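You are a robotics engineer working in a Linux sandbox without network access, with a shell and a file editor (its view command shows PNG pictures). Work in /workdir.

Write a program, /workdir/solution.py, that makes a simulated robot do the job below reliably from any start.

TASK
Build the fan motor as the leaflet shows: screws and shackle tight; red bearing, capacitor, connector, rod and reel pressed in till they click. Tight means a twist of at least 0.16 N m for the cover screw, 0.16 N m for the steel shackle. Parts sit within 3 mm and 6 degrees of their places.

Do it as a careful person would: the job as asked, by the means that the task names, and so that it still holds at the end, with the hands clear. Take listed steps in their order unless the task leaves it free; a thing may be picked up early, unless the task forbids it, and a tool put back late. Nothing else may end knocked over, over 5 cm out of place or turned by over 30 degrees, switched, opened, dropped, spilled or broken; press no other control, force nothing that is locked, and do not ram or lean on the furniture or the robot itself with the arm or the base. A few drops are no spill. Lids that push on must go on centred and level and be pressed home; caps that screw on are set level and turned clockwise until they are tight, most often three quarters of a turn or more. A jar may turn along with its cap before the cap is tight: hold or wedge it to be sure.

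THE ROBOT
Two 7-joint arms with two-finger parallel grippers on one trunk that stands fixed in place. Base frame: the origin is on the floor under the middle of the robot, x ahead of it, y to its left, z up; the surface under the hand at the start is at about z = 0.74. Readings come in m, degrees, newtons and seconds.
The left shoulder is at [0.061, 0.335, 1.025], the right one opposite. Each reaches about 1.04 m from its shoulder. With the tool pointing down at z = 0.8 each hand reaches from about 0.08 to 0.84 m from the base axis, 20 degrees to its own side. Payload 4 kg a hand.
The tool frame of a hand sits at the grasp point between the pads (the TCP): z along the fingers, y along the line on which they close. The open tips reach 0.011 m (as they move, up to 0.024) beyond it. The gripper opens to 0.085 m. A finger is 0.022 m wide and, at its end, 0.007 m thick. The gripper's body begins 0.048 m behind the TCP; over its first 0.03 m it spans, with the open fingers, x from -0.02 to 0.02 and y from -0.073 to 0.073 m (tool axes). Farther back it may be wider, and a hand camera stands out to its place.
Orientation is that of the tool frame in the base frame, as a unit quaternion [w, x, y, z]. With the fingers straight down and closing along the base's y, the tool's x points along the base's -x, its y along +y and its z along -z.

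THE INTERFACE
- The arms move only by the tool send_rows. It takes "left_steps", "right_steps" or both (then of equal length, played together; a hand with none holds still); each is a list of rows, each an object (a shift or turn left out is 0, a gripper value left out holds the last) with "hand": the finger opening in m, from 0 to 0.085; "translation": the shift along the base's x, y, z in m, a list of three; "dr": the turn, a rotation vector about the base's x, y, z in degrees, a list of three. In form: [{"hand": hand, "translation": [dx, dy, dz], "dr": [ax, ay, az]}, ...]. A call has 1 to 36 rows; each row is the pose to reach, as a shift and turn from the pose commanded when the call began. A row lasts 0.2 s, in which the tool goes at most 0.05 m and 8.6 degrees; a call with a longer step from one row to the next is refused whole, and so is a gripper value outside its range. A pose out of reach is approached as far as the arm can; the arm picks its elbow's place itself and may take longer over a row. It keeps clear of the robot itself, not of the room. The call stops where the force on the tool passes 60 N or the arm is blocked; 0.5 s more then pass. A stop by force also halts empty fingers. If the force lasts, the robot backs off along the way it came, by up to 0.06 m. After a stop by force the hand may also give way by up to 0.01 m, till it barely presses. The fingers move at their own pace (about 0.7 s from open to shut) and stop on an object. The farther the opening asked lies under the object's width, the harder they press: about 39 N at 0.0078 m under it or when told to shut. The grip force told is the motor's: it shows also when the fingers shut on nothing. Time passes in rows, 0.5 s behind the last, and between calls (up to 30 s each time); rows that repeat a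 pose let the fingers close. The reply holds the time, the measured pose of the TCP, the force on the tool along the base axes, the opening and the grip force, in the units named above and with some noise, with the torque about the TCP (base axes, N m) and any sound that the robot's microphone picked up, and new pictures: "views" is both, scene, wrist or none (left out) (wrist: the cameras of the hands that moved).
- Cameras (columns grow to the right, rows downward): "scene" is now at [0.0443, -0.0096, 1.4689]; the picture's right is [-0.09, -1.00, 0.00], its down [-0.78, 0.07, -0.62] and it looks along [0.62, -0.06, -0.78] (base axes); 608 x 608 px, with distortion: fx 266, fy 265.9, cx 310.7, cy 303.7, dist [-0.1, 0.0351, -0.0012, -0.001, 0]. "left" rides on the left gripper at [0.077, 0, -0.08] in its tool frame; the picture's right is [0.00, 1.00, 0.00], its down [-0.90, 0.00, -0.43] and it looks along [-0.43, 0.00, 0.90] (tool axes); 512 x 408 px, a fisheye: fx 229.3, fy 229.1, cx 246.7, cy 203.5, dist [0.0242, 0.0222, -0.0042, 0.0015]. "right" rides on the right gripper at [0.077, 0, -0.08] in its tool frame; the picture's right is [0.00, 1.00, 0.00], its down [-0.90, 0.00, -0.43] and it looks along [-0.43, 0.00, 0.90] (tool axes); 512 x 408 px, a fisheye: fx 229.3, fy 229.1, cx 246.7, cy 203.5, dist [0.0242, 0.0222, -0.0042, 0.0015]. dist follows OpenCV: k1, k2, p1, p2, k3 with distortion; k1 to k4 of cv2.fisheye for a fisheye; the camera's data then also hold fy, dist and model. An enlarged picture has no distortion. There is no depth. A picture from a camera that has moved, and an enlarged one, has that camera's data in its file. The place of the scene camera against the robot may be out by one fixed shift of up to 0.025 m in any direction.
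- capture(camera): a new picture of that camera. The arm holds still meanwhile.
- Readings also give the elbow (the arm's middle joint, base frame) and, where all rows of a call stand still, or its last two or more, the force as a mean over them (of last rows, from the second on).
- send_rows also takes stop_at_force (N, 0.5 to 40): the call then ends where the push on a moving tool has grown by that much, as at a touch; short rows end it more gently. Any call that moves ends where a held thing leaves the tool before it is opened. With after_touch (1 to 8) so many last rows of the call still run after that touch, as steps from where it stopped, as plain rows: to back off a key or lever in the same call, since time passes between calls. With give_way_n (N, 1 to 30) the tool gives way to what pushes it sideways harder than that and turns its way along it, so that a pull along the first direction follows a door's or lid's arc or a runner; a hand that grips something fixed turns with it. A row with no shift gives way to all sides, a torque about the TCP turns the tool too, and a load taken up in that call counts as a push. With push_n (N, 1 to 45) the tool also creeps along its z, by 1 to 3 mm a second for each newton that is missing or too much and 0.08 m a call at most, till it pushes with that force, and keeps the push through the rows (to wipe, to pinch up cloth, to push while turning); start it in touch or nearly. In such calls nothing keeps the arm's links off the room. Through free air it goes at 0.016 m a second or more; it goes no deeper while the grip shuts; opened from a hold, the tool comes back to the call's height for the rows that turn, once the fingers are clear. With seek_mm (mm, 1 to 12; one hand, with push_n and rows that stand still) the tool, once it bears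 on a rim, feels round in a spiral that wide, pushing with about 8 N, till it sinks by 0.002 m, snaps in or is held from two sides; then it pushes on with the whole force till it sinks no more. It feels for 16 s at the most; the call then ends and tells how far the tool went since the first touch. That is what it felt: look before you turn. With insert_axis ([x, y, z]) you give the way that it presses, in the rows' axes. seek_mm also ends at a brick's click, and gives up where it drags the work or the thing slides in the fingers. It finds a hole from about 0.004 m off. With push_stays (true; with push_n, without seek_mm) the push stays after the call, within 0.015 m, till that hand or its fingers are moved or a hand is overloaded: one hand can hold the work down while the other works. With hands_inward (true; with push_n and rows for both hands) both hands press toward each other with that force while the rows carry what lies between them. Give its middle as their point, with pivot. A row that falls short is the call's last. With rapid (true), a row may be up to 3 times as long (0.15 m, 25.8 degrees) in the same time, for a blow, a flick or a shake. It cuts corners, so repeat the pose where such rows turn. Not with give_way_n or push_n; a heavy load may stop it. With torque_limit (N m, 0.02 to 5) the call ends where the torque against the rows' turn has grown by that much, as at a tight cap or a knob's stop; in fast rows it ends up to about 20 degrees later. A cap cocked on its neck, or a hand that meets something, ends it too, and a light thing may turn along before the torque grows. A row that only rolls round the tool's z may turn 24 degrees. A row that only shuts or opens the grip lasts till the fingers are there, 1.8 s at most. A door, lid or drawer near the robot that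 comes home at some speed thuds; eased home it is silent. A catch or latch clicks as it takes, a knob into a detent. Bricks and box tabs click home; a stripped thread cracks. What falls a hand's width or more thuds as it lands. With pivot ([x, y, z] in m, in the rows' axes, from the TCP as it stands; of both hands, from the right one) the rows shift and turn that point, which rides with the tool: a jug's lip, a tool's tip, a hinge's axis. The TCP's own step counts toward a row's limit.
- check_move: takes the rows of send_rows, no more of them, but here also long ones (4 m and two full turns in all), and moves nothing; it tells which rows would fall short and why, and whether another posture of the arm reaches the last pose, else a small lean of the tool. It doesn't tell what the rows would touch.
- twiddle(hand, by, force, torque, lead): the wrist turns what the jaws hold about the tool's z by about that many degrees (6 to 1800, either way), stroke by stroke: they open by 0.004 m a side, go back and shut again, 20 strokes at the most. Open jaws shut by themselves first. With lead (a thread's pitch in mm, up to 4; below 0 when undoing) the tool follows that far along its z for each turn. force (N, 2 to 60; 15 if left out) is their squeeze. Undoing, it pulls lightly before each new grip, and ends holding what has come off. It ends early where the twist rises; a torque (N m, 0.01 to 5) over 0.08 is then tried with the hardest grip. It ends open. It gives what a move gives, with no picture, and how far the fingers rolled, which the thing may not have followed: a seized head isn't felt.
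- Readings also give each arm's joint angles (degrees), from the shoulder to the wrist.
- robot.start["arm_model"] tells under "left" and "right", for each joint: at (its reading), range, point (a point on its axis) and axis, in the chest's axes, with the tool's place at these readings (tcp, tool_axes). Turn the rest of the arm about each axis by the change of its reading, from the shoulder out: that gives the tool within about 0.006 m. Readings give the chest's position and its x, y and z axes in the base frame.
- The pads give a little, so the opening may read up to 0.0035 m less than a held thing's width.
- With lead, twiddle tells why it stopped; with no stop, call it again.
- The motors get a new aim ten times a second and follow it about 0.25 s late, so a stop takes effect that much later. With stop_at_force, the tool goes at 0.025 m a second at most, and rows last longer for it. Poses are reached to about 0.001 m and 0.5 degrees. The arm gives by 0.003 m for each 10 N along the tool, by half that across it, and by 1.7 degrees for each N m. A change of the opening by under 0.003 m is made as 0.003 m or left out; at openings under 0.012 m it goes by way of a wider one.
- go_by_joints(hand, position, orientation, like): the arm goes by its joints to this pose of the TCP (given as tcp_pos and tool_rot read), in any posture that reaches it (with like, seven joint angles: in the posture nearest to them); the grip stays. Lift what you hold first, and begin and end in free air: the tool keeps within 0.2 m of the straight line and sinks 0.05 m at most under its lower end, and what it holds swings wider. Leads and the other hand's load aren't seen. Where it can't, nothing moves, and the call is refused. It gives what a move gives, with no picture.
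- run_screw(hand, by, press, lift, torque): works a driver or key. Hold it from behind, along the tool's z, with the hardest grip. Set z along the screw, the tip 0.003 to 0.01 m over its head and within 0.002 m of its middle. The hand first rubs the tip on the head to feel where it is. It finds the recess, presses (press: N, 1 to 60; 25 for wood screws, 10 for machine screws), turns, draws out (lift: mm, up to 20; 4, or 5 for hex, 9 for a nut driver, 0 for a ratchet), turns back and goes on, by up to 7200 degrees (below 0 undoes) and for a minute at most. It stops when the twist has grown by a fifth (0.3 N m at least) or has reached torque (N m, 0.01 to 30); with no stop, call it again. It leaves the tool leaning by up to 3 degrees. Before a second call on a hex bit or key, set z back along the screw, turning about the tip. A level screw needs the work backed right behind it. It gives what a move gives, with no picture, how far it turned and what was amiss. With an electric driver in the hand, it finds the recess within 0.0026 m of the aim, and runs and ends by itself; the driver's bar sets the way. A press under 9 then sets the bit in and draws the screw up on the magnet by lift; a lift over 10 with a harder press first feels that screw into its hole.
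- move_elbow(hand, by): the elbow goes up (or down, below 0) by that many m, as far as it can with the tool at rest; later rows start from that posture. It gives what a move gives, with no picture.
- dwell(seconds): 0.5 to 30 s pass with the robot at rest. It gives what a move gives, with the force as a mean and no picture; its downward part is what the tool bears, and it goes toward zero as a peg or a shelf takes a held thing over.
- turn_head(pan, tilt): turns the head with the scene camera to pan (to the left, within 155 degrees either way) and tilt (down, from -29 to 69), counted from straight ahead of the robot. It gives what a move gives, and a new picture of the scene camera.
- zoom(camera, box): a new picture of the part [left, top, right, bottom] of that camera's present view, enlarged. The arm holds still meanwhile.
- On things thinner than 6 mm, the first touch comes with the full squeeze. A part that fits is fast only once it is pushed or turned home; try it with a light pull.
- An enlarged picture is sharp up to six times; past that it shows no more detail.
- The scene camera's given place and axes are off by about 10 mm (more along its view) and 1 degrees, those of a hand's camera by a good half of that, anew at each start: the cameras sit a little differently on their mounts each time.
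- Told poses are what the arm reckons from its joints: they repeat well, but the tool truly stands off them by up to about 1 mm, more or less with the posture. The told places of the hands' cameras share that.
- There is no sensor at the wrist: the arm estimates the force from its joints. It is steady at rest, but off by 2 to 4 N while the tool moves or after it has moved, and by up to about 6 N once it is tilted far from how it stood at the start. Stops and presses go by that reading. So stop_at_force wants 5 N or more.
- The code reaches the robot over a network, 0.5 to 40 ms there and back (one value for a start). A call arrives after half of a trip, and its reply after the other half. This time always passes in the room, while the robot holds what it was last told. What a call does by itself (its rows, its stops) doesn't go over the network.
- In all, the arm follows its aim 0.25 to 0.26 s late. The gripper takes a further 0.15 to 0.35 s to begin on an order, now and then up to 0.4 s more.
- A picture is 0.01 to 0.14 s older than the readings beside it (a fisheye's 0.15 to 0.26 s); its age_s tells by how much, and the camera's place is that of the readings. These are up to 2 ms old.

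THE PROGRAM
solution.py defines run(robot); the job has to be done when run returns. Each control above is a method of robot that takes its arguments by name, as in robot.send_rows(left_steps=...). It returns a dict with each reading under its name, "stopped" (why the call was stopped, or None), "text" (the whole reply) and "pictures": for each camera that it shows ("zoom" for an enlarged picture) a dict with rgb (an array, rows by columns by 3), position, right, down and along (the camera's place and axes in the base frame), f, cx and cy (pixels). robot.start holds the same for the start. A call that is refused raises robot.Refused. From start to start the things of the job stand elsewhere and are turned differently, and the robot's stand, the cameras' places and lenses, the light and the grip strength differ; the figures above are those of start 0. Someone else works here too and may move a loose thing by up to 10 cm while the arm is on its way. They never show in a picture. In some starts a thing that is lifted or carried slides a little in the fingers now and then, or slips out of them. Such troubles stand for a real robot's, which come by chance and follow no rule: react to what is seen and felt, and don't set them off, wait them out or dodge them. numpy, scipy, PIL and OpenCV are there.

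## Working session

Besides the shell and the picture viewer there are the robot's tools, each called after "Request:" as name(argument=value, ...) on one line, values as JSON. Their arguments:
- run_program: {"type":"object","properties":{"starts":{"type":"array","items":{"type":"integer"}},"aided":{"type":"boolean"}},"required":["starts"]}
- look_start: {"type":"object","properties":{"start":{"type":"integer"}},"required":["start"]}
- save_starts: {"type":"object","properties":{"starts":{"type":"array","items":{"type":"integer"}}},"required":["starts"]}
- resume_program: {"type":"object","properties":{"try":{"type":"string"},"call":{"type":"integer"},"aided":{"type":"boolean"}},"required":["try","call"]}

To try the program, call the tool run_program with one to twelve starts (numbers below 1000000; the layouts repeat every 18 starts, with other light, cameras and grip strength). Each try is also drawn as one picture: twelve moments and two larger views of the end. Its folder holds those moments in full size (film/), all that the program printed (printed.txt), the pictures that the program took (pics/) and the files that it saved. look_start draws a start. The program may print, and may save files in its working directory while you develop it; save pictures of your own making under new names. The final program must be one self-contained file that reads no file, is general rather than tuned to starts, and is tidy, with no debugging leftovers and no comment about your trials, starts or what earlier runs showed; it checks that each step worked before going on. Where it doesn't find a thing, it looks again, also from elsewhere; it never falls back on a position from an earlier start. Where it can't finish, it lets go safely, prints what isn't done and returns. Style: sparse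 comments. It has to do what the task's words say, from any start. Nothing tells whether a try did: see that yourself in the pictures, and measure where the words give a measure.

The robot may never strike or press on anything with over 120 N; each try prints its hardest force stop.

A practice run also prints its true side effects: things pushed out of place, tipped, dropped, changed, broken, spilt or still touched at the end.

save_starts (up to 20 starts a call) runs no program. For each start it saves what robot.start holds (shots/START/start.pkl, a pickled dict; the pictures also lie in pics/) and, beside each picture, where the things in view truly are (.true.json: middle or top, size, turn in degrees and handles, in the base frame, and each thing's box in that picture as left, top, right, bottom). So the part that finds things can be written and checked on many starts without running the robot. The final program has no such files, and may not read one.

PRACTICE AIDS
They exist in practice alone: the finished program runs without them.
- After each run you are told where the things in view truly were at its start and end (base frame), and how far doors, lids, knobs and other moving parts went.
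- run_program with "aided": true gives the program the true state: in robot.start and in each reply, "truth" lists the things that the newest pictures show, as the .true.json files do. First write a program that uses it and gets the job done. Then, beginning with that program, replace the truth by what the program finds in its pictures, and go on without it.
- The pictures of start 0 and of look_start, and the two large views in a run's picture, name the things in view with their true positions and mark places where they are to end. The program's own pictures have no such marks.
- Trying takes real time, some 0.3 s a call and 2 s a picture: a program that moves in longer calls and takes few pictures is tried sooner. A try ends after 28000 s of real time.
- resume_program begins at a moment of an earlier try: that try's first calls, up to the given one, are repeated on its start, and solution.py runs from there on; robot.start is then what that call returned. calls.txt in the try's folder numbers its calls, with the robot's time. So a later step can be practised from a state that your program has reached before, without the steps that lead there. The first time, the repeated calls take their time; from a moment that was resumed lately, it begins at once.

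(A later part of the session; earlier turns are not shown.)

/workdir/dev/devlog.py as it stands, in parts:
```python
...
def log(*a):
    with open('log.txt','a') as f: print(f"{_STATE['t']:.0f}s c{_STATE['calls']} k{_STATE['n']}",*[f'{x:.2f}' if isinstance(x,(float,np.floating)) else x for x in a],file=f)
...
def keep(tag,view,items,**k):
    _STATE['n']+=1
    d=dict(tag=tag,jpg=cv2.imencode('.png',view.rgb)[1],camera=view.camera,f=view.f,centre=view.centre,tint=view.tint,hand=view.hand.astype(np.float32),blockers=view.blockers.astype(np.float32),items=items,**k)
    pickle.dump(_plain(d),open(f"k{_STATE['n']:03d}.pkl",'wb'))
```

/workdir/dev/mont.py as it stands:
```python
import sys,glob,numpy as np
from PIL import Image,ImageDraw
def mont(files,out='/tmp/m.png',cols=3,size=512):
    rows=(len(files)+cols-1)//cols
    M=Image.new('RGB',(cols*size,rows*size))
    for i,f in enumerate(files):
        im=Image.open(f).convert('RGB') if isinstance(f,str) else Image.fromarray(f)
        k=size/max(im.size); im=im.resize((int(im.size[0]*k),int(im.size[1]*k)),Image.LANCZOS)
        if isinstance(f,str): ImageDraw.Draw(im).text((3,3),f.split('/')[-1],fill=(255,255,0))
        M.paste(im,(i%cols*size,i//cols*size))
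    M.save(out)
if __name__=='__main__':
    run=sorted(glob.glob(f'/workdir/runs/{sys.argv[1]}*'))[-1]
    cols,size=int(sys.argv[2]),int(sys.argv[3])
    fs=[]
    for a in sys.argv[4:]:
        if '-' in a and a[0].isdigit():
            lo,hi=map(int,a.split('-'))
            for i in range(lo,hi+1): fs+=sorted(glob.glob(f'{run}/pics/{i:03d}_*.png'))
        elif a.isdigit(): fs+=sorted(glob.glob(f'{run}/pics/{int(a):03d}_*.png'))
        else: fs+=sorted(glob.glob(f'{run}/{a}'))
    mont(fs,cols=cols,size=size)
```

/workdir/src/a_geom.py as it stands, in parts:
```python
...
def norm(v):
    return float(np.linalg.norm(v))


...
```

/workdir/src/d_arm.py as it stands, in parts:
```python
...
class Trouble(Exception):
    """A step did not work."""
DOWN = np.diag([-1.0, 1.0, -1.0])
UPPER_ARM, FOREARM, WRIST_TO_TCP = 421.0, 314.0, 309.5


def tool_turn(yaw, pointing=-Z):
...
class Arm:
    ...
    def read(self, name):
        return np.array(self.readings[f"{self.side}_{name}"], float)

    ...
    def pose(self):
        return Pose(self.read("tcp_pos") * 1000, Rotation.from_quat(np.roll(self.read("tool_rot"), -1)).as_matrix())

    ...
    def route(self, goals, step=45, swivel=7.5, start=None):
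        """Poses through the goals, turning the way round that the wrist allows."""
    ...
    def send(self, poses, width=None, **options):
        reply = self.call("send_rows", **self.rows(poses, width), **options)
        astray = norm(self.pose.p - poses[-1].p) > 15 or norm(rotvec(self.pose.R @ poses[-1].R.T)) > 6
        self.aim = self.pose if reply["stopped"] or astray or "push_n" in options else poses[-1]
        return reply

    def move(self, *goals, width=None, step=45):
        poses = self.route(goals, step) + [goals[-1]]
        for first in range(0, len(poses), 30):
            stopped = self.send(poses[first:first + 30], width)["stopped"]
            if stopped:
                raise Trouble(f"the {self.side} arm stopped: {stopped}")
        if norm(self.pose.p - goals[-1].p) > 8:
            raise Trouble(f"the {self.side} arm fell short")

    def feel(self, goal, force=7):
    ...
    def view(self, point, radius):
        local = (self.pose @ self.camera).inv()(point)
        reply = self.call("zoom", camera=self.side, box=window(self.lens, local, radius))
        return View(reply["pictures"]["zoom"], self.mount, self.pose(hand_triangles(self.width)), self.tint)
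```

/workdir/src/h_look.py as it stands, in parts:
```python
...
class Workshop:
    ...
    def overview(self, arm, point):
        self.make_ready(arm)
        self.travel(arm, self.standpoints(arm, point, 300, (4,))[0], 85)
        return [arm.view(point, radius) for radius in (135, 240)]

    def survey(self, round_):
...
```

```bash
cd /workdir; cat src/g_plan.py dev/devlog.py dev/build.py; sed -n 100,112p runs/028_start3/calls.txt | cut -c1-400; ls runs/028_start3
```

```text
# ---------------------------------------------------------------- grasps and paths

# The tool's pose in the thing's frame; a grasp that is not final only serves to lay the thing down anew.
Grasps = namedtuple("Grasps", "R p width cost final")
Plan = namedtuple("Plan", "arm name grasp width start target final")
ALL_ROUND = range(-180, 180, 10)


def pinches(width, centre, half, depths, leans=(0,), sideways=(0,), R=np.eye(3), final=range(-180, 180)):
    """Grasps that close along y of R on a patch of contact. Depths are those of the tips past its centre."""
    contacts = np.mgrid[-1:1:7j, 0:1, -1:1:9j].reshape(3, -1).T * (half[0], 0, half[1])
    for lean, aside, depth in itertools.product(leans, sideways, depths):
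        tool = turn(Y, lean) @ DOWN
        x, _, z = (contacts @ tool).T
        share = np.clip(np.minimum(11 - abs(x - aside), depth - z) / 2.5, 0, 1).mean()
        if share > (0.15 if half[0] else 0.3):
            place = centre + R @ tool @ (aside, 0, depth - finger_tip(width))
            yield R @ tool, place, width, 3 * (1 - share) ** 2 + (aside / 15) ** 2, lean in final and share > 0.3


def grasps(*groups):
    return Grasps(*map(np.array, zip(*itertools.chain(*groups))))


def spread(*offsets):
    return (0, *offsets, *(-offset for offset in offsets))


def box_grasps(x, y, z):
    options = dict(depths=(-4, -1, 2, 5, 8, 11), sideways=spread(3, 6, 10, 15))
    return grasps(pinches(2 * x, z * Z, (y, z), leans=ALL_ROUND, R=turn(Z, 90), final=(0,), **options),
                  pinches(2 * y, z * Z, (x, z), leans=ALL_ROUND, final=(), **options),
                  pinches(2 * z, z * Z, (x, y), leans=ALL_ROUND[::3], R=ON_BACK, final=(), **options))


def race_grasps(width, height):
    return grasps(pinches(width, height / 2 * Z, (0, height / 2 - 0.5), (1, 2, 3.2), range(-100, 101, 10),
                          spread(4, 7), final=(-10, 0, 10)))


def stem_grasps(width, centre, half, depths):
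    return grasps(pinches(width, centre * Z, (0, half), depths),
                  pinches(width, centre * Z, (0, half), (3, 6), [a for a in range(-110, 111, 10) if abs(a) > 20], final=()))


GRASPS = {
    "red bearing": race_grasps(32, 10),
    "blue bearing": race_grasps(35, 11),
    "spacer": race_grasps(22.8, 8),
    "ring": grasps(*(pinches(12.7, (0, 67.6, 7), (0, 7), (1, 3), R=turn(Z, a)) for a in (0, 180))),
    "stator": stem_grasps(14.8, 79, 13, (13,)),
    "cover": grasps(*(pinches(48.2, 30 * Z, (0, 5), (4.3,), R=turn(Z, a)) for a in range(0, 120, 15))),
    "bracket": grasps(*(pinches(23.2, 14.4 * Z, (0, 4), (4,), R=turn(Z, a)) for a in (-90, 90))),
    "capacitor": box_grasps(18, 8.5, 13),
    "connector": box_grasps(14, 6.5, 9),
    "rod": stem_grasps(20.5, 105, 10, (10,)),
    "canopy": stem_grasps(35.8, 71, 7, (7,)),
    "shackle": grasps(pinches(29, 34 * Z, (12, 14), (12,), R=turn(Z, 90)),
                      *(pinches(width, 26 * Z, (13, 14), (-1, 2, 5, 8, 11), ALL_ROUND, spread(3, 6, 10, 15), R, ())
                        for width, R in ((29, turn(Z, 90)), (29.8, np.eye(3))))),
    "reel": grasps(pinches(33.4, 18 * Z, (0, 9), (4, 7), (60, 70, 80, 90, 100, 110, 120), final=(90,))),
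    "driver": grasps(pinches(28.4, 124 * Z, (0, 9), (8, 10), (-90,))),
    **dict.fromkeys(SCREWS, grasps(
        pinches(9, 13.5 * Z, (0, 1.5), np.arange(2, 5.1, 0.6), range(-180, 180, 5), spread(2, 4, 5, 6, 7, 8), final=range(-50, 51)),
        pinches(16, 8 * Z, (0, 2), (2, 3), range(-180, 180, 10), spread(4, 7), ON_BACK, ()))),
}


def spins(count):
    return np.array([turn(Z, 360 * i / count) for i in range(count)])


# The turns about its middle that leave a thing looking the same.
SYMMETRIES = {name: spins(24) for name in GRASPS}
SYMMETRIES.update(cover=spins(3), bracket=spins(1), capacitor=spins(2), connector=spins(2), shackle=spins(2), driver=spins(1),
                  reel=np.concatenate([spins(24), spins(24) @ OVERTURNED]))


def levelled(name, pose):
    """The same pose, spun so that the y axis of a round thing lies level."""
    if len(SYMMETRIES[name]) < 24 and name != "driver" or min(pose.tilt, 180 - pose.tilt) < 2:
        return pose
    y = unit(np.cross(Z, pose.R[:, 2]))
    return Pose(pose.p, np.c_[np.cross(y, pose.R[:, 2]), y, pose.R[:, 2]])


def clearance(ground, R, p, width, play, thorough=True, slack=1):
    """How far the hand could sink at each of the tool's poses."""
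    R, p = np.reshape(R, (-1, 3, 3)).transpose(0, 2, 1).astype(np.float32), np.reshape(p, (-1, 1, 3)).astype(np.float32)
    gaps = np.zeros(len(R))
    fingers, body = hand_points(round(float(width), 1), play, thorough)
    for first in range(0, len(R), 200):
        some = slice(first, first + 200)
        gaps[some] = np.minimum(ground.widened(slack).gap(fingers @ R[some] + p[some]),
                                ground.widened(8 + slack).gap(body @ R[some] + p[some]) - 2)
    return gaps


def floor_margin(name):
    """The tips have to go right down to the floor for a screw."""
    return 0.15 if name in SCREWS else 1.25


def way_in(tool, height):
    """The pose from which the open fingers slide down on either side of a thing."""
    return tool + height * unit(Z - tool.R[2, 1] * tool.R[:, 1])


def path(arm, ground, start, goal, load=()):
    """Corners of a path that rises just enough to clear everything."""
    cloud = np.vstack([*(points[::3] for points in hand_points(0, 42)), *load])
    level = max(start.p[2], goal.p[2])
    poses = arm.route([goal.at_height(level)], 25, 12, start.at_height(level))
    level += max(0, 18 - min(ground.widened(18).gap(pose(cloud)) for pose in poses))
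    if level > 1250:
        raise Trouble("there is no clear way")
    return [start.at_height(level), goal.at_height(level), goal]


class Holds:
    """The cost of each grasp on a thing in one of some poses, by arm, grasp and pose."""

    def __init__(self, arms, name, poses, ground, thorough, drop=0, camera_up=0):
        self.thorough, self.given = thorough, poses
        table, middle = GRASPS[name], SHAPES[name].middle
        self.poses = [pose @ Pose(middle - R @ middle, R) for pose in poses for R in SYMMETRIES[name]]
        turns, places = np.array([q.R for q in self.poses]), np.array([q.p for q in self.poses]) + drop * Z
        lean = np.degrees(np.arccos(np.clip(-table.R[:, :, 2] @ turns[:, 2].T, -1, 1)))
        skew = np.degrees(np.arcsin(np.clip(abs(table.R[:, :, 1] @ turns[:, 2].T), 0, 1)))
        self.grasp, self.pose = np.nonzero((lean < 62) & (skew < (28 if thorough else 5)))
        self.R = turns[self.pose] @ table.R[self.grasp]
        self.p = places[self.pose] + np.einsum("kij,kj->ki", turns[self.pose], table.p[self.grasp])
        cost = ((lean / 45) ** 2 + (skew / 12) ** 2)[self.grasp, self.pose]
        cost += camera_up * np.maximum(-self.R[:, 2, 0], 0)
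        self.cost = cost + np.array([arm.strain(self.R, self.p) for arm in arms])
        checks = [(3, False, 1, np.inf)] + [(3, True, 1, np.inf), (6, True, 3, 1.0)] * thorough
        for width, (play, dense, slack, penalty) in itertools.product(np.unique(table.width), checks):
            open_ = np.flatnonzero(np.isfinite(self.cost).any(0) & (table.width[self.grasp] == width))
            gaps = clearance(ground, self.R[open_], self.p[open_], width, play, dense, slack)
            self.cost[:, open_[gaps < floor_margin(name) + 0.3 * (not thorough)]] += penalty
        self.count = len(table.cost)

    def best(self):
        """The least cost by arm and grasp."""
        least = np.full((2, self.count), np.inf)
        for side in range(2):
            np.minimum.at(least[side], self.grasp, self.cost[side])
        return least

    def choose(self, side, grasp, like=None):
        options = np.flatnonzero(self.grasp == grasp)
        turning = 0 if like is None else 0.3 * (3 - np.einsum("kij,ij->k", self.R[options], like))
        return options[np.argmin(self.cost[side, options] + turning)]

    def forbid(self, side, option):
        self.cost[side, np.einsum("kij,ij->k", self.R, self.R[option]) > 2.93] = np.inf


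def free_places(ground, board, radius, count):
    """Places on the board with the most level room round them."""
    free = (abs(ground.heights - board.p[2]) < 0.7).astype(np.uint8)
    room, places = cv2.distanceTransform(free, cv2.DIST_L2, 3), []
    x, y = np.indices(room.shape) + (ground.corner - board.p[:2])[:, None, None]
    score = np.where(room > radius + 12, np.minimum(room, radius + 50) - 0.06 * np.hypot(2 * x + 40, y), -np.inf)
    while len(places) < count and np.isfinite(score.max()):
        best = np.unravel_index(score.argmax(), score.shape)
        places.append(board.p + (x[best], y[best], 0))
        score[np.hypot(x - x[best], y - y[best]) < 110] = -np.inf
    return places


class Planner:
    """Finds a grasp that takes a thing to one of its seats, or else to a rest from which it gets there."""

    def __init__(self, arms, bench, name, seats, drop, preferred):
        self.arms, self.name, self.table = arms, name, GRASPS[name]
        self.board, self.ground = bench.board, bench.relief(name)
        self.start = Holds(arms, name, [levelled(name, bench.places[name])], self.ground, True, camera_up=2)
        self.seats = Holds(arms, name, seats, self.ground, True, drop)
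        self.seats.cost[:, ~self.table.final[self.seats.grasp]] = np.inf
        self.own = self.table.cost + 0.6 * np.array([[arm is not preferred] for arm in arms])
        self.rests = None

    def list_rests(self):
        shape, self.rests = SHAPES[self.name], []
        faces = [(face, span) for face, span in LOOKS[self.name].faces if face is not OVERTURNED]
        for place, (face, span) in itertools.product(free_places(self.ground, self.board, shape.radius, 4), faces):
            rest = self.ground.rest(shape, face, place) if face is not STANDING else Pose(place)
            for yaw in range(0, span if face is STANDING else 360, 30):
                pose = levelled(self.name, rest.turned(turn(Z, yaw), place))
                self.rests.append(Holds(self.arms, self.name, [pose], self.ground, False))

    def next_move(self):
        """The arm, the grasp and the holds at the end of the first move of the cheapest way."""
        while True:
            first, last = self.start.best() + self.own, self.seats.best()
            if self.rests is None and (first + last).min() > 7:
                self.list_rests()
            ends = [self.seats] + (self.rests or [])
            costs = np.array([last] + [rest.best() for rest in ends[1:]])
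            onward = np.r_[0, np.full(len(ends) - 1, np.inf)]
            for _ in range(3):
                after = (costs + onward[:, None, None]).min(0) + self.table.cost
                onward[1:] = 4 + (costs[1:] + after).min((1, 2), initial=np.inf)
            total = first + costs + onward[:, None, None]
            if not np.isfinite(total.min()):
                raise Trouble(f"no grasp takes the {self.name} to its place")
            end, side, grasp = np.unravel_index(total.argmin(), total.shape)
            if ends[end].thorough:
                return side, grasp, ends[end]
            self.rests[end - 1] = Holds(self.arms, self.name, ends[end].given, self.ground, True)

    def plan(self, make_ready, entry):
        for _ in range(25):
            side, index, end = self.next_move()
            arm, grasp = self.arms[side], Pose(self.table.p[index], self.table.R[index])
            source = self.start.choose(side, index)
            sink = end.choose(side, index, self.start.R[source])
            plan = Plan(arm, self.name, grasp, self.table.width[index], self.start.poses[self.start.pose[source]],
                        end.poses[end.pose[sink]], end is self.seats)
            make_ready(arm)
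            pick, put = plan.start @ grasp, plan.target @ grasp
            corners, blame = [], (self.start, source)
            try:
                corners += path(arm, self.ground, arm.aim, way_in(pick, 45)) + [pick]
                if arm.reaches(corners):
                    blame, load = (end, sink), [grasp.inv()(SHAPES[self.name].skin)]
                    corners += path(arm, self.ground, way_in(pick, 30), put + (entry * plan.final + 25) * Z, load) + [put]
                    if arm.reaches(corners):
                        return plan
            except Trouble:
                pass
            blame[0].forbid(side, blame[1])
        raise Trouble(f"no arm reaches the {self.name} and its place")
import pickle, time, traceback, os
_T0=time.time(); _STATE={'t':0,'n':0,'calls':0,'truth':[]}
np.set_printoptions(precision=1,suppress=True,linewidth=250)
_NAMES={'green connector':'connector','steel shackle':'shackle','top motor cover':'cover','rotor ring':'ring','white bracket':'bracket','cross screwdriver':'driver','yellow capacitor':'capacitor','short down rod':'rod','brown canopy':'canopy','copper stator':'stator','blue bearing':'blue bearing','cover screw':'screw','red bearing':'red bearing','brass spacer':'spacer','rubber reel':'reel'}
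def log(*a):
    with open('log.txt','a') as f: print(f"{_STATE['t']:.0f}s c{_STATE['calls']} k{_STATE['n']}",*[f'{x:.2f}' if isinstance(x,(float,np.floating)) else x for x in a],file=f)
def log_call(arm,name,arguments,reply):
    _STATE['t']=reply.get('t',_STATE['t']); _STATE['calls']+=1
    T=reply.get('truth')
    if T: _STATE['truth']=T if isinstance(T,list) else T.get('things',[])
    for l in reply['text'].splitlines():
        if l.startswith('heard'): log('   ',l)
    if name=='check_move' and 'every row is in reach' not in reply['text']: log('    check',arm.side,reply['text'][:200].replace('\n',' '))
    if reply.get('stopped') and not {'stop_at_force','torque_limit','seek_mm'}&set(arguments): log('    STOP',reply['stopped'])
def told(job,name,pose=None,host=None):
    pose=pose or job.places.get(name)
    if pose is None: return ('none',)
    S=SHAPES[name]; c=pose((S.low+S.high)/2); T=[t for t in _STATE['truth'] if _NAMES.get(t['name'])==name.rstrip(' 123')]
    out=[c,'t%.0f'%pose.tilt]
    if T:
        t=min(T,key=lambda t:norm(np.array(t['centre'])*1000-c)); out+=['err',c-np.array(t['centre'])*1000,'T t%s y%s z%.0f'%(t['tilt'],t['yaw'],t['foot_top_z'][0]*1000)]
    return out
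def _plain(x):
    if isinstance(x,Pose): return ('P',x.p,x.R)
    if isinstance(x,dict): return {k:_plain(v) for k,v in x.items()}
    if isinstance(x,(list,tuple)): return [_plain(v) for v in x]
    return x
def keep(tag,view,items,**k):
    _STATE['n']+=1
    d=dict(tag=tag,jpg=cv2.imencode('.png',view.rgb)[1],camera=view.camera,f=view.f,centre=view.centre,tint=view.tint,hand=view.hand.astype(np.float32),blockers=view.blockers.astype(np.float32),items=items,**k)
    pickle.dump(_plain(d),open(f"k{_STATE['n']:03d}.pkl",'wb'))
import glob,sys,re
mode=sys.argv[1] if len(sys.argv)>1 else 'dev'
parts=[open(f).read() for f in sorted(glob.glob('/workdir/src/*.py'))]
s='\n\n'.join(parts)
if mode=='final':
    s=''.join(l for l in s.splitlines(True) if not l.rstrip().endswith('#dev'))
else:
    s+='\n\n'+open('/workdir/dev/devlog.py').read()
    for extra in sys.argv[2:]: s+='\n\n'+open(extra).read()
open('/workdir/solution.py','w').write(s); compile(s,'solution.py','exec'); print(len(s.splitlines()),'lines')
100 164.5 s send_rows
101 165.7 s send_rows
102 167.0 s send_rows
103 167.1 s check_move
104 169.3 s send_rows
105 171.5 s send_rows
106 172.8 s send_rows
107 175.3 s send_rows
108 176.7 s send_rows
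109 177.8 s send_rows
110 182.6 s send_rows
111 182.8 s check_move
112 187.0 s send_rows
calls.txt
film
film.png
k001.pkl
k002.pkl
k003.pkl
k004.pkl
k005.pkl
k006.pkl
k007.pkl
k008.pkl
k009.pkl
k010.pkl
k011.pkl
k012.pkl
k013.pkl
k014.pkl
k015.pkl
k016.pkl
k017.pkl
k018.pkl
k019.pkl
k020.pkl
k021.pkl
k022.pkl
k023.pkl
k024.pkl
log.txt
pics
printed.txt
solution.py
```

```bash
cd /workdir; ls runs/028_start3/pics | head -60 | tr '\n' ' '; cat dev/tools.py; cat /tmp/t4.py; cat dev/show.py; ls shots | tr '\n' ' '
```

```text
000_left.json 000_left.png 000_right.json 000_right.png 000_scene.json 000_scene.png 006_scene.json 006_scene.png 008_zoom.json 008_zoom.png 011_zoom.json 011_zoom.png 013_zoom.json 013_zoom.png 016_zoom.json 016_zoom.png 018_zoom.json 018_zoom.png 021_zoom.json 021_zoom.png 025_zoom.json 025_zoom.png 028_zoom.json 028_zoom.png 030_zoom.json 030_zoom.png 033_zoom.json 033_zoom.png 035_zoom.json 035_zoom.png 038_zoom.json 038_zoom.png 041_zoom.json 041_zoom.png 044_zoom.json 044_zoom.png 045_zoom.json 045_zoom.png 049_zoom.json 049_zoom.png 050_zoom.json 050_zoom.png 053_zoom.json 053_zoom.png 054_zoom.json 054_zoom.png 057_zoom.json 057_zoom.png 058_zoom.json 058_zoom.png 062_zoom.json 062_zoom.png 063_zoom.json 063_zoom.png 068_zoom.json 068_zoom.png 069_zoom.json 069_zoom.png 073_zoom.json 073_zoom.png import glob,json,sys,os,pickle,time
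from PIL import Image,ImageDraw
for _f in sorted(glob.glob('/workdir/src/*.py')): exec(compile(open(_f).read(),_f,'exec'))
sys.path.insert(0,'/workdir/dev')
from mont import mont
np.set_printoptions(precision=2,suppress=True,linewidth=200)
def load(run,pat='*zoom'):
    run=sorted(glob.glob(f'/workdir/runs/{run}*'))[-1]; out={}
    for f in sorted(glob.glob(f'{run}/pics/{pat}.png')):
        d=json.load(open(f[:-4]+'.json')); d['rgb']=np.array(Image.open(f).convert('RGB')); out[int(os.path.basename(f).split('_')[0])]=d
    return out
def overlay(view,items,k=1,label=''):
    im=cv2.resize(view.rgb,None,fx=k,fy=k,interpolation=cv2.INTER_CUBIC)
    for shape,pose in items:
        _,_,px,n,_=view.edges(shape,pose)
        for p in (px+.5)*k-.5: cv2.circle(im,tuple(int(v) for v in p*16),10,(255,0,255),-1,cv2.LINE_AA,4)
    cv2.putText(im,label,(4,18),0,.6,(255,255,0),1,cv2.LINE_AA)
    return im
def plane_img(view,o,u,v,half,size=600,grid=10):
    g=(np.arange(size)-size/2)*2*half/size
    P=np.array(o)+g[None,:,None]*u-g[:,None,None]*v
    im=cv2.remap(view.rgb,view.project(P).astype(np.float32),None,cv2.INTER_CUBIC)
    ov=im.copy()
    for t in np.arange(-(half//grid)*grid,half+.01,grid):
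        q=int(round(size/2+t*size/2/half))
        cv2.line(ov,(q,0),(q,size),(0,255,255)); cv2.line(ov,(0,q),(size,q),(0,255,255))
    im=cv2.addWeighted(im,.7,ov,.3,0)
    for t in np.arange(-(half//grid)*grid,half+.01,grid):
        q=int(round(size/2+t*size/2/half))
        cv2.putText(im,f'{t:g}',(q-8,12),0,.35,(255,255,0)); cv2.putText(im,f'{-t:g}',(0,q+3),0,.35,(255,255,0))
    return im
PL=dict(lower=[427,-90,766],top=[522,-365,770],strip=[394,-300,760],reel=[394,-390,770],shackle=[394,-445,777],cap=[487,-233,760],con=[299,-178,754],spacer=[414,-231,756],blue=[584,-90,757],red=[584,-25,757],rod=[584,-215,820],bracket=[384,60,763],stator=[554,90,800],ring=[404,210,759],canopy=[567,315,789],driver=[337,-365,767])
M3={k:Pose(*v) for k,v in pickle.load(open('/workdir/dev/m3.pkl','rb')).items()}
def tune(views,prof,extra,pose,sides=48,spacing=3,smooth=(),wins=(2.5,2,1.5,1,.7,.5,.4,.4),fixed=(),anchor=None,show=True):
    prof=np.array(prof,float)
    for w in wins:
        S=Shape(spacing,lathe(prof,sides,smooth),*extra); ne=len(S.solids[0].edges)
        rz=np.c_[np.hypot(*S.points[:,:2].T),S.points[:,2]]
        ring=np.argmin(np.linalg.norm(rz[:,None]-prof,axis=2),1)
        n=len(prof); J=[];O=[];W=[]
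        for v in views:
            sh,o,wt,pull,pts=match_edges(v,S,pose,w)
            j=np.zeros((len(sh),2*n+2)); j[:,-2:]=pull[:,:2]
            for i,s in enumerate(sh):
                if S.source[s]>=ne: continue
                rad=pose.R@unit(flat(S.points[s]))
                if abs(S.tangents[s]@np.cross(Z,unit(flat(S.points[s]))))>.7:
                    j[i,2*ring[s]]=pull[i]@rad; j[i,2*ring[s]+1]=pull[i]@pose.R[:,2]
                else:
                    e=S.solids[0].edges[S.source[s]]
                    ab=[np.argmin(np.linalg.norm(prof-[np.hypot(*q[:2]),q[2]],axis=1)) for q in e[:2]]
                    t=norm(S.points[s]-e[0])/norm(e[1]-e[0])
                    j[i,2*ab[0]]=(1-t)*pull[i]@rad; j[i,2*ab[1]]=t*pull[i]@rad
            J.append(j);O.append(o);W.append(wt)
        J,O,W=map(np.concatenate,(J,O,W)); x=np.zeros(2*n+2); reg=np.full(2*n+2,1.0)
        for i in range(n):
            if prof[i,0]==0 or i in fixed: reg[2*i:2*i+2]=1e6
        for k in (1,.5,.3):
            ww=W/(1+((O-J@x)/(k*w))**2)**2
            x=np.linalg.solve(J.T*ww@J+np.diag(reg),J.T*ww@O)
        prof+=x[:-2].reshape(n,2); pose=pose+np.r_[x[-2:],0]
    info=np.diag(J.T*ww@J)[:-2].reshape(n,2)
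    if show: print('pose',pose.p,' '.join(f'({r:.2f},{z:.2f})[{a:.0f},{b:.0f}]' for (r,z),(a,b) in zip(prof,info)))
    return prof,pose,Shape(spacing,lathe(prof,sides,smooth),*extra)
def kept(run):
    run=sorted(glob.glob(f'/workdir/runs/{run}*'))[-1]
    return [pickle.load(open(f,'rb')) for f in sorted(glob.glob(run+'/k*.pkl'))]
def tcp(e,side=None):
    s=side or e['side']; r=e['readings']; return Pose(np.array(r[s+'_tcp_pos'])*1000,Rotation.from_quat(np.roll(r[s+'_tool_rot'],-1)).as_matrix())
def side(d,o,half,m,size=512,grid=10):
    v=View(d,m); u=unit(np.cross(np.array(o)-v.camera.p,Z)); return plane_img(v,o,u,Z,half,size,grid)
def topv(d,o,half,m,size=512,grid=10): return plane_img(View(d,m),o,X,Y,half,size,grid)
def pfit(views,build,x,poses,spacing,wins=(2,1.5,1,.7,.5,.4,.4),slide=3.0,vfirm=None):
    """fit shape parameters; each view's pose may shift a little"""
    x=np.array(x,float); poses=list(poses); p0=[q.p.copy() for q in poses]
    ed=lambda x:np.concatenate([s.edges for s in build(*x)])
    for w in wins:
        S=Shape(spacing,*build(*x)); E=ed(x); e=E[S.source]
        t=(np.linalg.norm(S.points-e[:,0],axis=1)/np.maximum(np.linalg.norm(e[:,1]-e[:,0],axis=1),1e-9))[:,None]
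        dP=np.stack([(lambda d:d[:,0]*(1-t)+d[:,1]*t)((ed(x+.01*np.eye(len(x))[i])-E)[S.source])/.01 for i in range(len(x))],2)
        n=len(x); J=[];O=[];W=[]
        for i,(v,q) in enumerate(zip(views,poses)):
            sh,o,wt,pull,pts=match_edges(v,S,q,w)
            j=np.zeros((len(sh),n+3*len(views))); j[:,:n]=np.einsum('ij,ijk->ik',pull@q.R,dP[sh]); j[:,n+3*i:n+3*i+3]=pull
            J.append(j);O.append(o);W.append(wt)
        J,O,W=map(np.concatenate,(J,O,W)); d=np.zeros(J.shape[1]); reg=np.r_[np.full(n,.5),np.full(3*len(views),slide)]
        dr=np.r_[np.zeros(n),np.concatenate([q.p-p for q,p in zip(poses,p0)])]
        for k in (1,.5,.3):
            ww=W/(1+((O-J@d)/(k*w))**2)**2
            d=np.linalg.solve(J.T*ww@J+np.diag(reg),J.T*ww@O-reg*dr)
        x+=d[:n]; poses=[q+d[n+3*i:n+3*i+3] for i,q in enumerate(poses)]
    print(' '.join(f'{a}={b:.2f}[{c:.0f}]' for a,b,c in zip(build.__code__.co_varnames,x,np.diag(J.T*ww@J))), 'shift',np.mean([q.p-p for q,p in zip(poses,p0)],0))
    return Shape(spacing,*build(*x)),poses
def showk(run,ids,mounts,cols=3,size=512):
    K=kept(run); o=[]
    for i in ids:
        e=K[i]; v=View(e['pic'],mounts[e['side']]); w=e['readings'][e['side']+'_gripper_width']*1000
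        v.blockers=np.concatenate([tcp(e)(hand_triangles(w))]+[Pose(p,R)(SHAPES[n].triangles) for n,p,R in e.get('others',[])])
        o.append(overlay(v,[(SHAPES[e['tag']],Pose(*e['fit']))] if 'fit' in e else [],1,f"{i} {e['tag']}"))
    mont(o,cols=cols,size=size)
def mk(e,m=Pose()):
    w=e['readings'][e['side']+'_gripper_width']*1000
    return View(e['pic'],m,tcp(e)(hand_triangles(w)))
RUNS=['026_start19']+[os.path.basename(f) for f in sorted(glob.glob('/workdir/runs/027_*'))]
def data(run):
    d=glob.glob(f'/workdir/runs/{run}')[0]; c={s:pickle.load(open(f'{d}/{s}.pkl','rb')) for s in('left','right')}
    M={s:Pose(*c[s]['mount']) for s in c}; base={s:Pose(*c[s]['base']) for s in c}
    return kept(run),M,base,pickle.load(open(d+'/truth.pkl','rb'))
NAMES={'green connector':'connector','steel shackle':'shackle','top motor cover':'cover','rotor ring':'ring','white bracket':'bracket','cross screwdriver':'driver','yellow capacitor':'capacitor','short down rod':'rod','brown canopy':'canopy','copper stator':'stator','blue bearing':'blue bearing','cover screw':'screw','red bearing':'red bearing','brass spacer':'spacer','rubber reel':'reel'}
def setup(r):
    K,M,base,T=data(r); tint={}
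    for e in K:
        if e['side'] not in tint:
            v=mk(e,M[e['side']]); a=np.radians(np.arange(360)); tint[e['side']]=np.median(v.sample(v.tones(),base[e['side']](np.c_[110*np.cos(a),110*np.sin(a),0*a])[None])[0],0)
    for e in K:
        e['v']=mk(e,M[e['side']]); e['v'].tint=tint[e['side']]
    wide=[e['v'] for e in K if e['tag']=='wide']; tiles=[e['v'] for e in K if e['tag']=='tile']
    b=refine(wide+tiles,SHAPES['board'],base['left']@BASE_ON_BOARD.inv(),5,(1e4,1e4,0,0,0,1e4))
    B=Bench(b); B.places['base']=base['left']; B.find_front_edge(wide)
    return K,T,B,wide,tiles
def centre(name,pose):
    S=SHAPES[name]; return pose((S.low+S.high)/2)
def err(name,pose,T):
    if not any(NAMES.get(t['name'])==name.rstrip(' 123') for t in T): return np.zeros(3),0
    c=centre(name,pose); t=min((t for t in T if NAMES.get(t['name'])==name.rstrip(' 123')),key=lambda t:norm(np.array(t['centre'])*1000-c))
    dt=pose.tilt-t['tilt']
    if name in('capacitor','connector','spacer','red bearing','blue bearing'): dt=min(dt,180-pose.tilt-t['tilt'],key=abs)
    if name in('reel','driver'): dt=pose.tilt-90
    return c-np.array(t['centre'])*1000,dt
import sys; sys.path.insert(0,'dev')
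from tools import *
from multiprocessing import Pool
def one(r):
    K,T,B,wide,tiles=setup(r); F=Finder(B); out=[]; ims=[]; sc={}; t0=time.time()
    for name in LOOKS:
        s=F.find(wide+tiles,name); q=B.places.get(name)
        if q is None: out.append(f'{name} none'); sc[name]=0; continue
        d,dt=err(name,q,T); sc[name]=s; S=SHAPES[name]
        if norm(d)>4.5 or abs(dt)>10 or name in sys.argv[3:]:
            out.append(f'{name} {s:.2f} {d.round()} {dt:.0f}')
            c=centre(name,q)-d*(norm(d)<20); v=max((v for v in wide+tiles if v.sees(c[None],15).all()),key=lambda v:v.scale(c)*-unit(c-v.camera.p)[2],default=wide[0]).around(c,S.radius+12,B.triangles(name))
            k=256/max(v.size); a=overlay(v,[(S,q)],k,r[-2:]+name); ims+=[a]
    return f"{r[-2:]} {time.time()-t0:.0f}s "+' '.join('%.0f'%(100*v) for v in sc.values())+' || '+'; '.join(out),ims
with Pool(2) as p: R=p.map(one,RUNS[int(sys.argv[1]):int(sys.argv[2])])
for t,_ in R: print(t)
mont(sum((a for _,a in R),[])[:48],cols=6,size=220)
import sys; sys.path.insert(0,'/workdir/dev')
from tools import *
def unplain(x):
    if isinstance(x,(tuple,list)) and len(x)==3 and isinstance(x[0],str) and x[0]=='P': return Pose(x[1],x[2])
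    if isinstance(x,dict): return {k:unplain(v) for k,v in x.items()}
    if isinstance(x,list): return [unplain(v) for v in x]
    return x
def folder(run): return sorted(glob.glob(f'/workdir/runs/*{run}' if 'start' in run else f'/workdir/runs/{run}*'))[-1]
def K(run,n):
    e=unplain(pickle.load(open(f'{folder(run)}/k{int(n):03d}.pkl','rb'))); v=View.__new__(View)
    v.rgb=cv2.imdecode(e['jpg'],1); v.camera=v.told=e['camera']; v.f=e['f']; v.centre=e['centre']; v.tint=e['tint']; v.hand=e['hand'].astype(float); v.blockers=e['blockers'].astype(float); v.size=np.array(v.rgb.shape[1::-1]); v.slopes={}; v.votes=None
    e['v']=v; return e
if __name__=='__main__':
    cols,size=int(sys.argv[1]),int(sys.argv[2]); ims=[]
    for a in sys.argv[3:]:
        if 'start' in a: run=a; continue
        for n in (range(int(a.split('-')[0]),int(a.split('-')[1])+1) if '-' in a else [a]):
            e=K(run,n); ims.append(overlay(e['v'],[(SHAPES[m],q) for m,q in e['items']],size/max(e['v'].size),f"{run.split('start')[1]}:{n} {e['tag']}"))
    mont(ims,cols=cols,size=size)
0 1 10 11 12 13 14 15 16 17 2 3 4 5 6 7 8 9 
```

View /workdir/runs/028_start3/film.png

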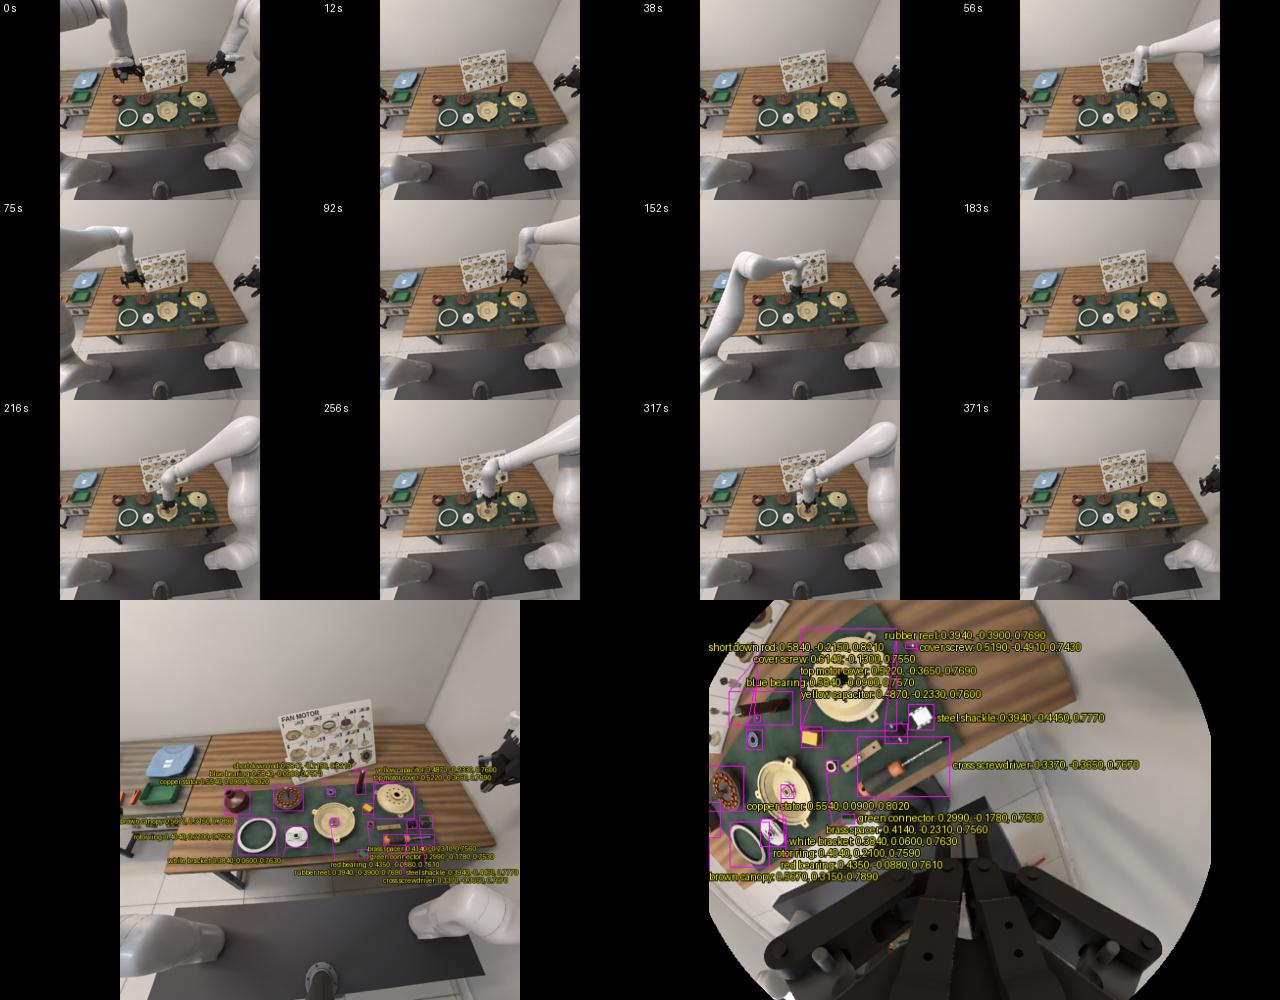

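```bash
cd /workdir; python3 - <<'E'
import re
def sub(f,a,b,n=1):
    s=open(f).read(); assert s.count(a)>=1,(f,a); open(f,'w').write(s.replace(a,b,n))
sub('src/d_arm.py','''        self.aim = self.pose if reply["stopped"] or astray or "push_n" in options else poses[-1]
        return reply
''','''        self.aim = self.pose if reply["stopped"] or astray else poses[-1]
        if "push_n" in options:
            self.aim = self.pose - GIVE * max(self.read("wrist_force")[2], 0) * Z
        return reply
''')
sub('src/d_arm.py','''        poses = self.route(goals, step) + [goals[-1]]
        for first in range(0, len(poses), 30):
            stopped = self.send(poses[first:first + 30], width)["stopped"]
            if stopped:
                raise Trouble(f"the {self.side} arm stopped: {stopped}")
        if norm(self.pose.p - goals[-1].p) > 8:
            raise Trouble(f"the {self.side} arm fell short")
''','''        far = norm(goals[-1].p - self.aim.p) > 10
        for corners in (goals, goals[-1:]):
            poses = self.route(corners, step) + [goals[-1]]
            for first in range(0, len(poses), 30):
                stopped = self.send(poses[first:first + 30], width)["stopped"]
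                if stopped:
                    raise Trouble(f"the {self.side} arm stopped: {stopped}")
            if not far or norm(self.pose.p - goals[-1].p) < 3:
                return
            log("    off", self.pose.p - goals[-1].p)  #dev
            self.aim = self.pose
        if norm(self.pose.p - goals[-1].p) > 8:
            raise Trouble(f"the {self.side} arm fell short")
''')
sub('src/d_arm.py','''UPPER_ARM, FOREARM, WRIST_TO_TCP = 421.0, 314.0, 309.5
''','''UPPER_ARM, FOREARM, WRIST_TO_TCP = 421.0, 314.0, 309.5
GIVE = 0.3  # millimetres a newton
''')
sub('src/h_look.py','''        return [arm.view(point, radius) for radius in (135, 240)]
''','''        views = [arm.view(point, radius) for radius in (135, 240)]
        [keep("over", v, [], places=self.places, floor=self.bench.floor) for v in views]  #dev
        return views
''')
sub('dev/devlog.py','''    if T: _STATE['truth']=T if isinstance(T,list) else T.get('things',[])
''','''    if T:
        T=T if isinstance(T,list) else T.get('things',[]); names={t['name'] for t in T}
        old=[t for t in _STATE['truth'] if t['name'] not in names or t['name']=='cover screw' and all(norm(np.array(t['centre'])-u['centre'])>.012 for u in T if u['name']==t['name'])]
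        _STATE['truth']=list(T)+old[:30]
''')
E
cat > dev/ed.py <<'E'
def sub(f,a,b,n=1):
    f='/workdir/src/'+f+'.py' if '/' not in f else f
    s=open(f).read(); assert s.count(a)>=1,(f,a); assert n!=1 or s.count(a)==1,('many',f,a); open(f,'w').write(s.replace(a,b))
E
python3 dev/build.py
```

```text
2028 lines
```

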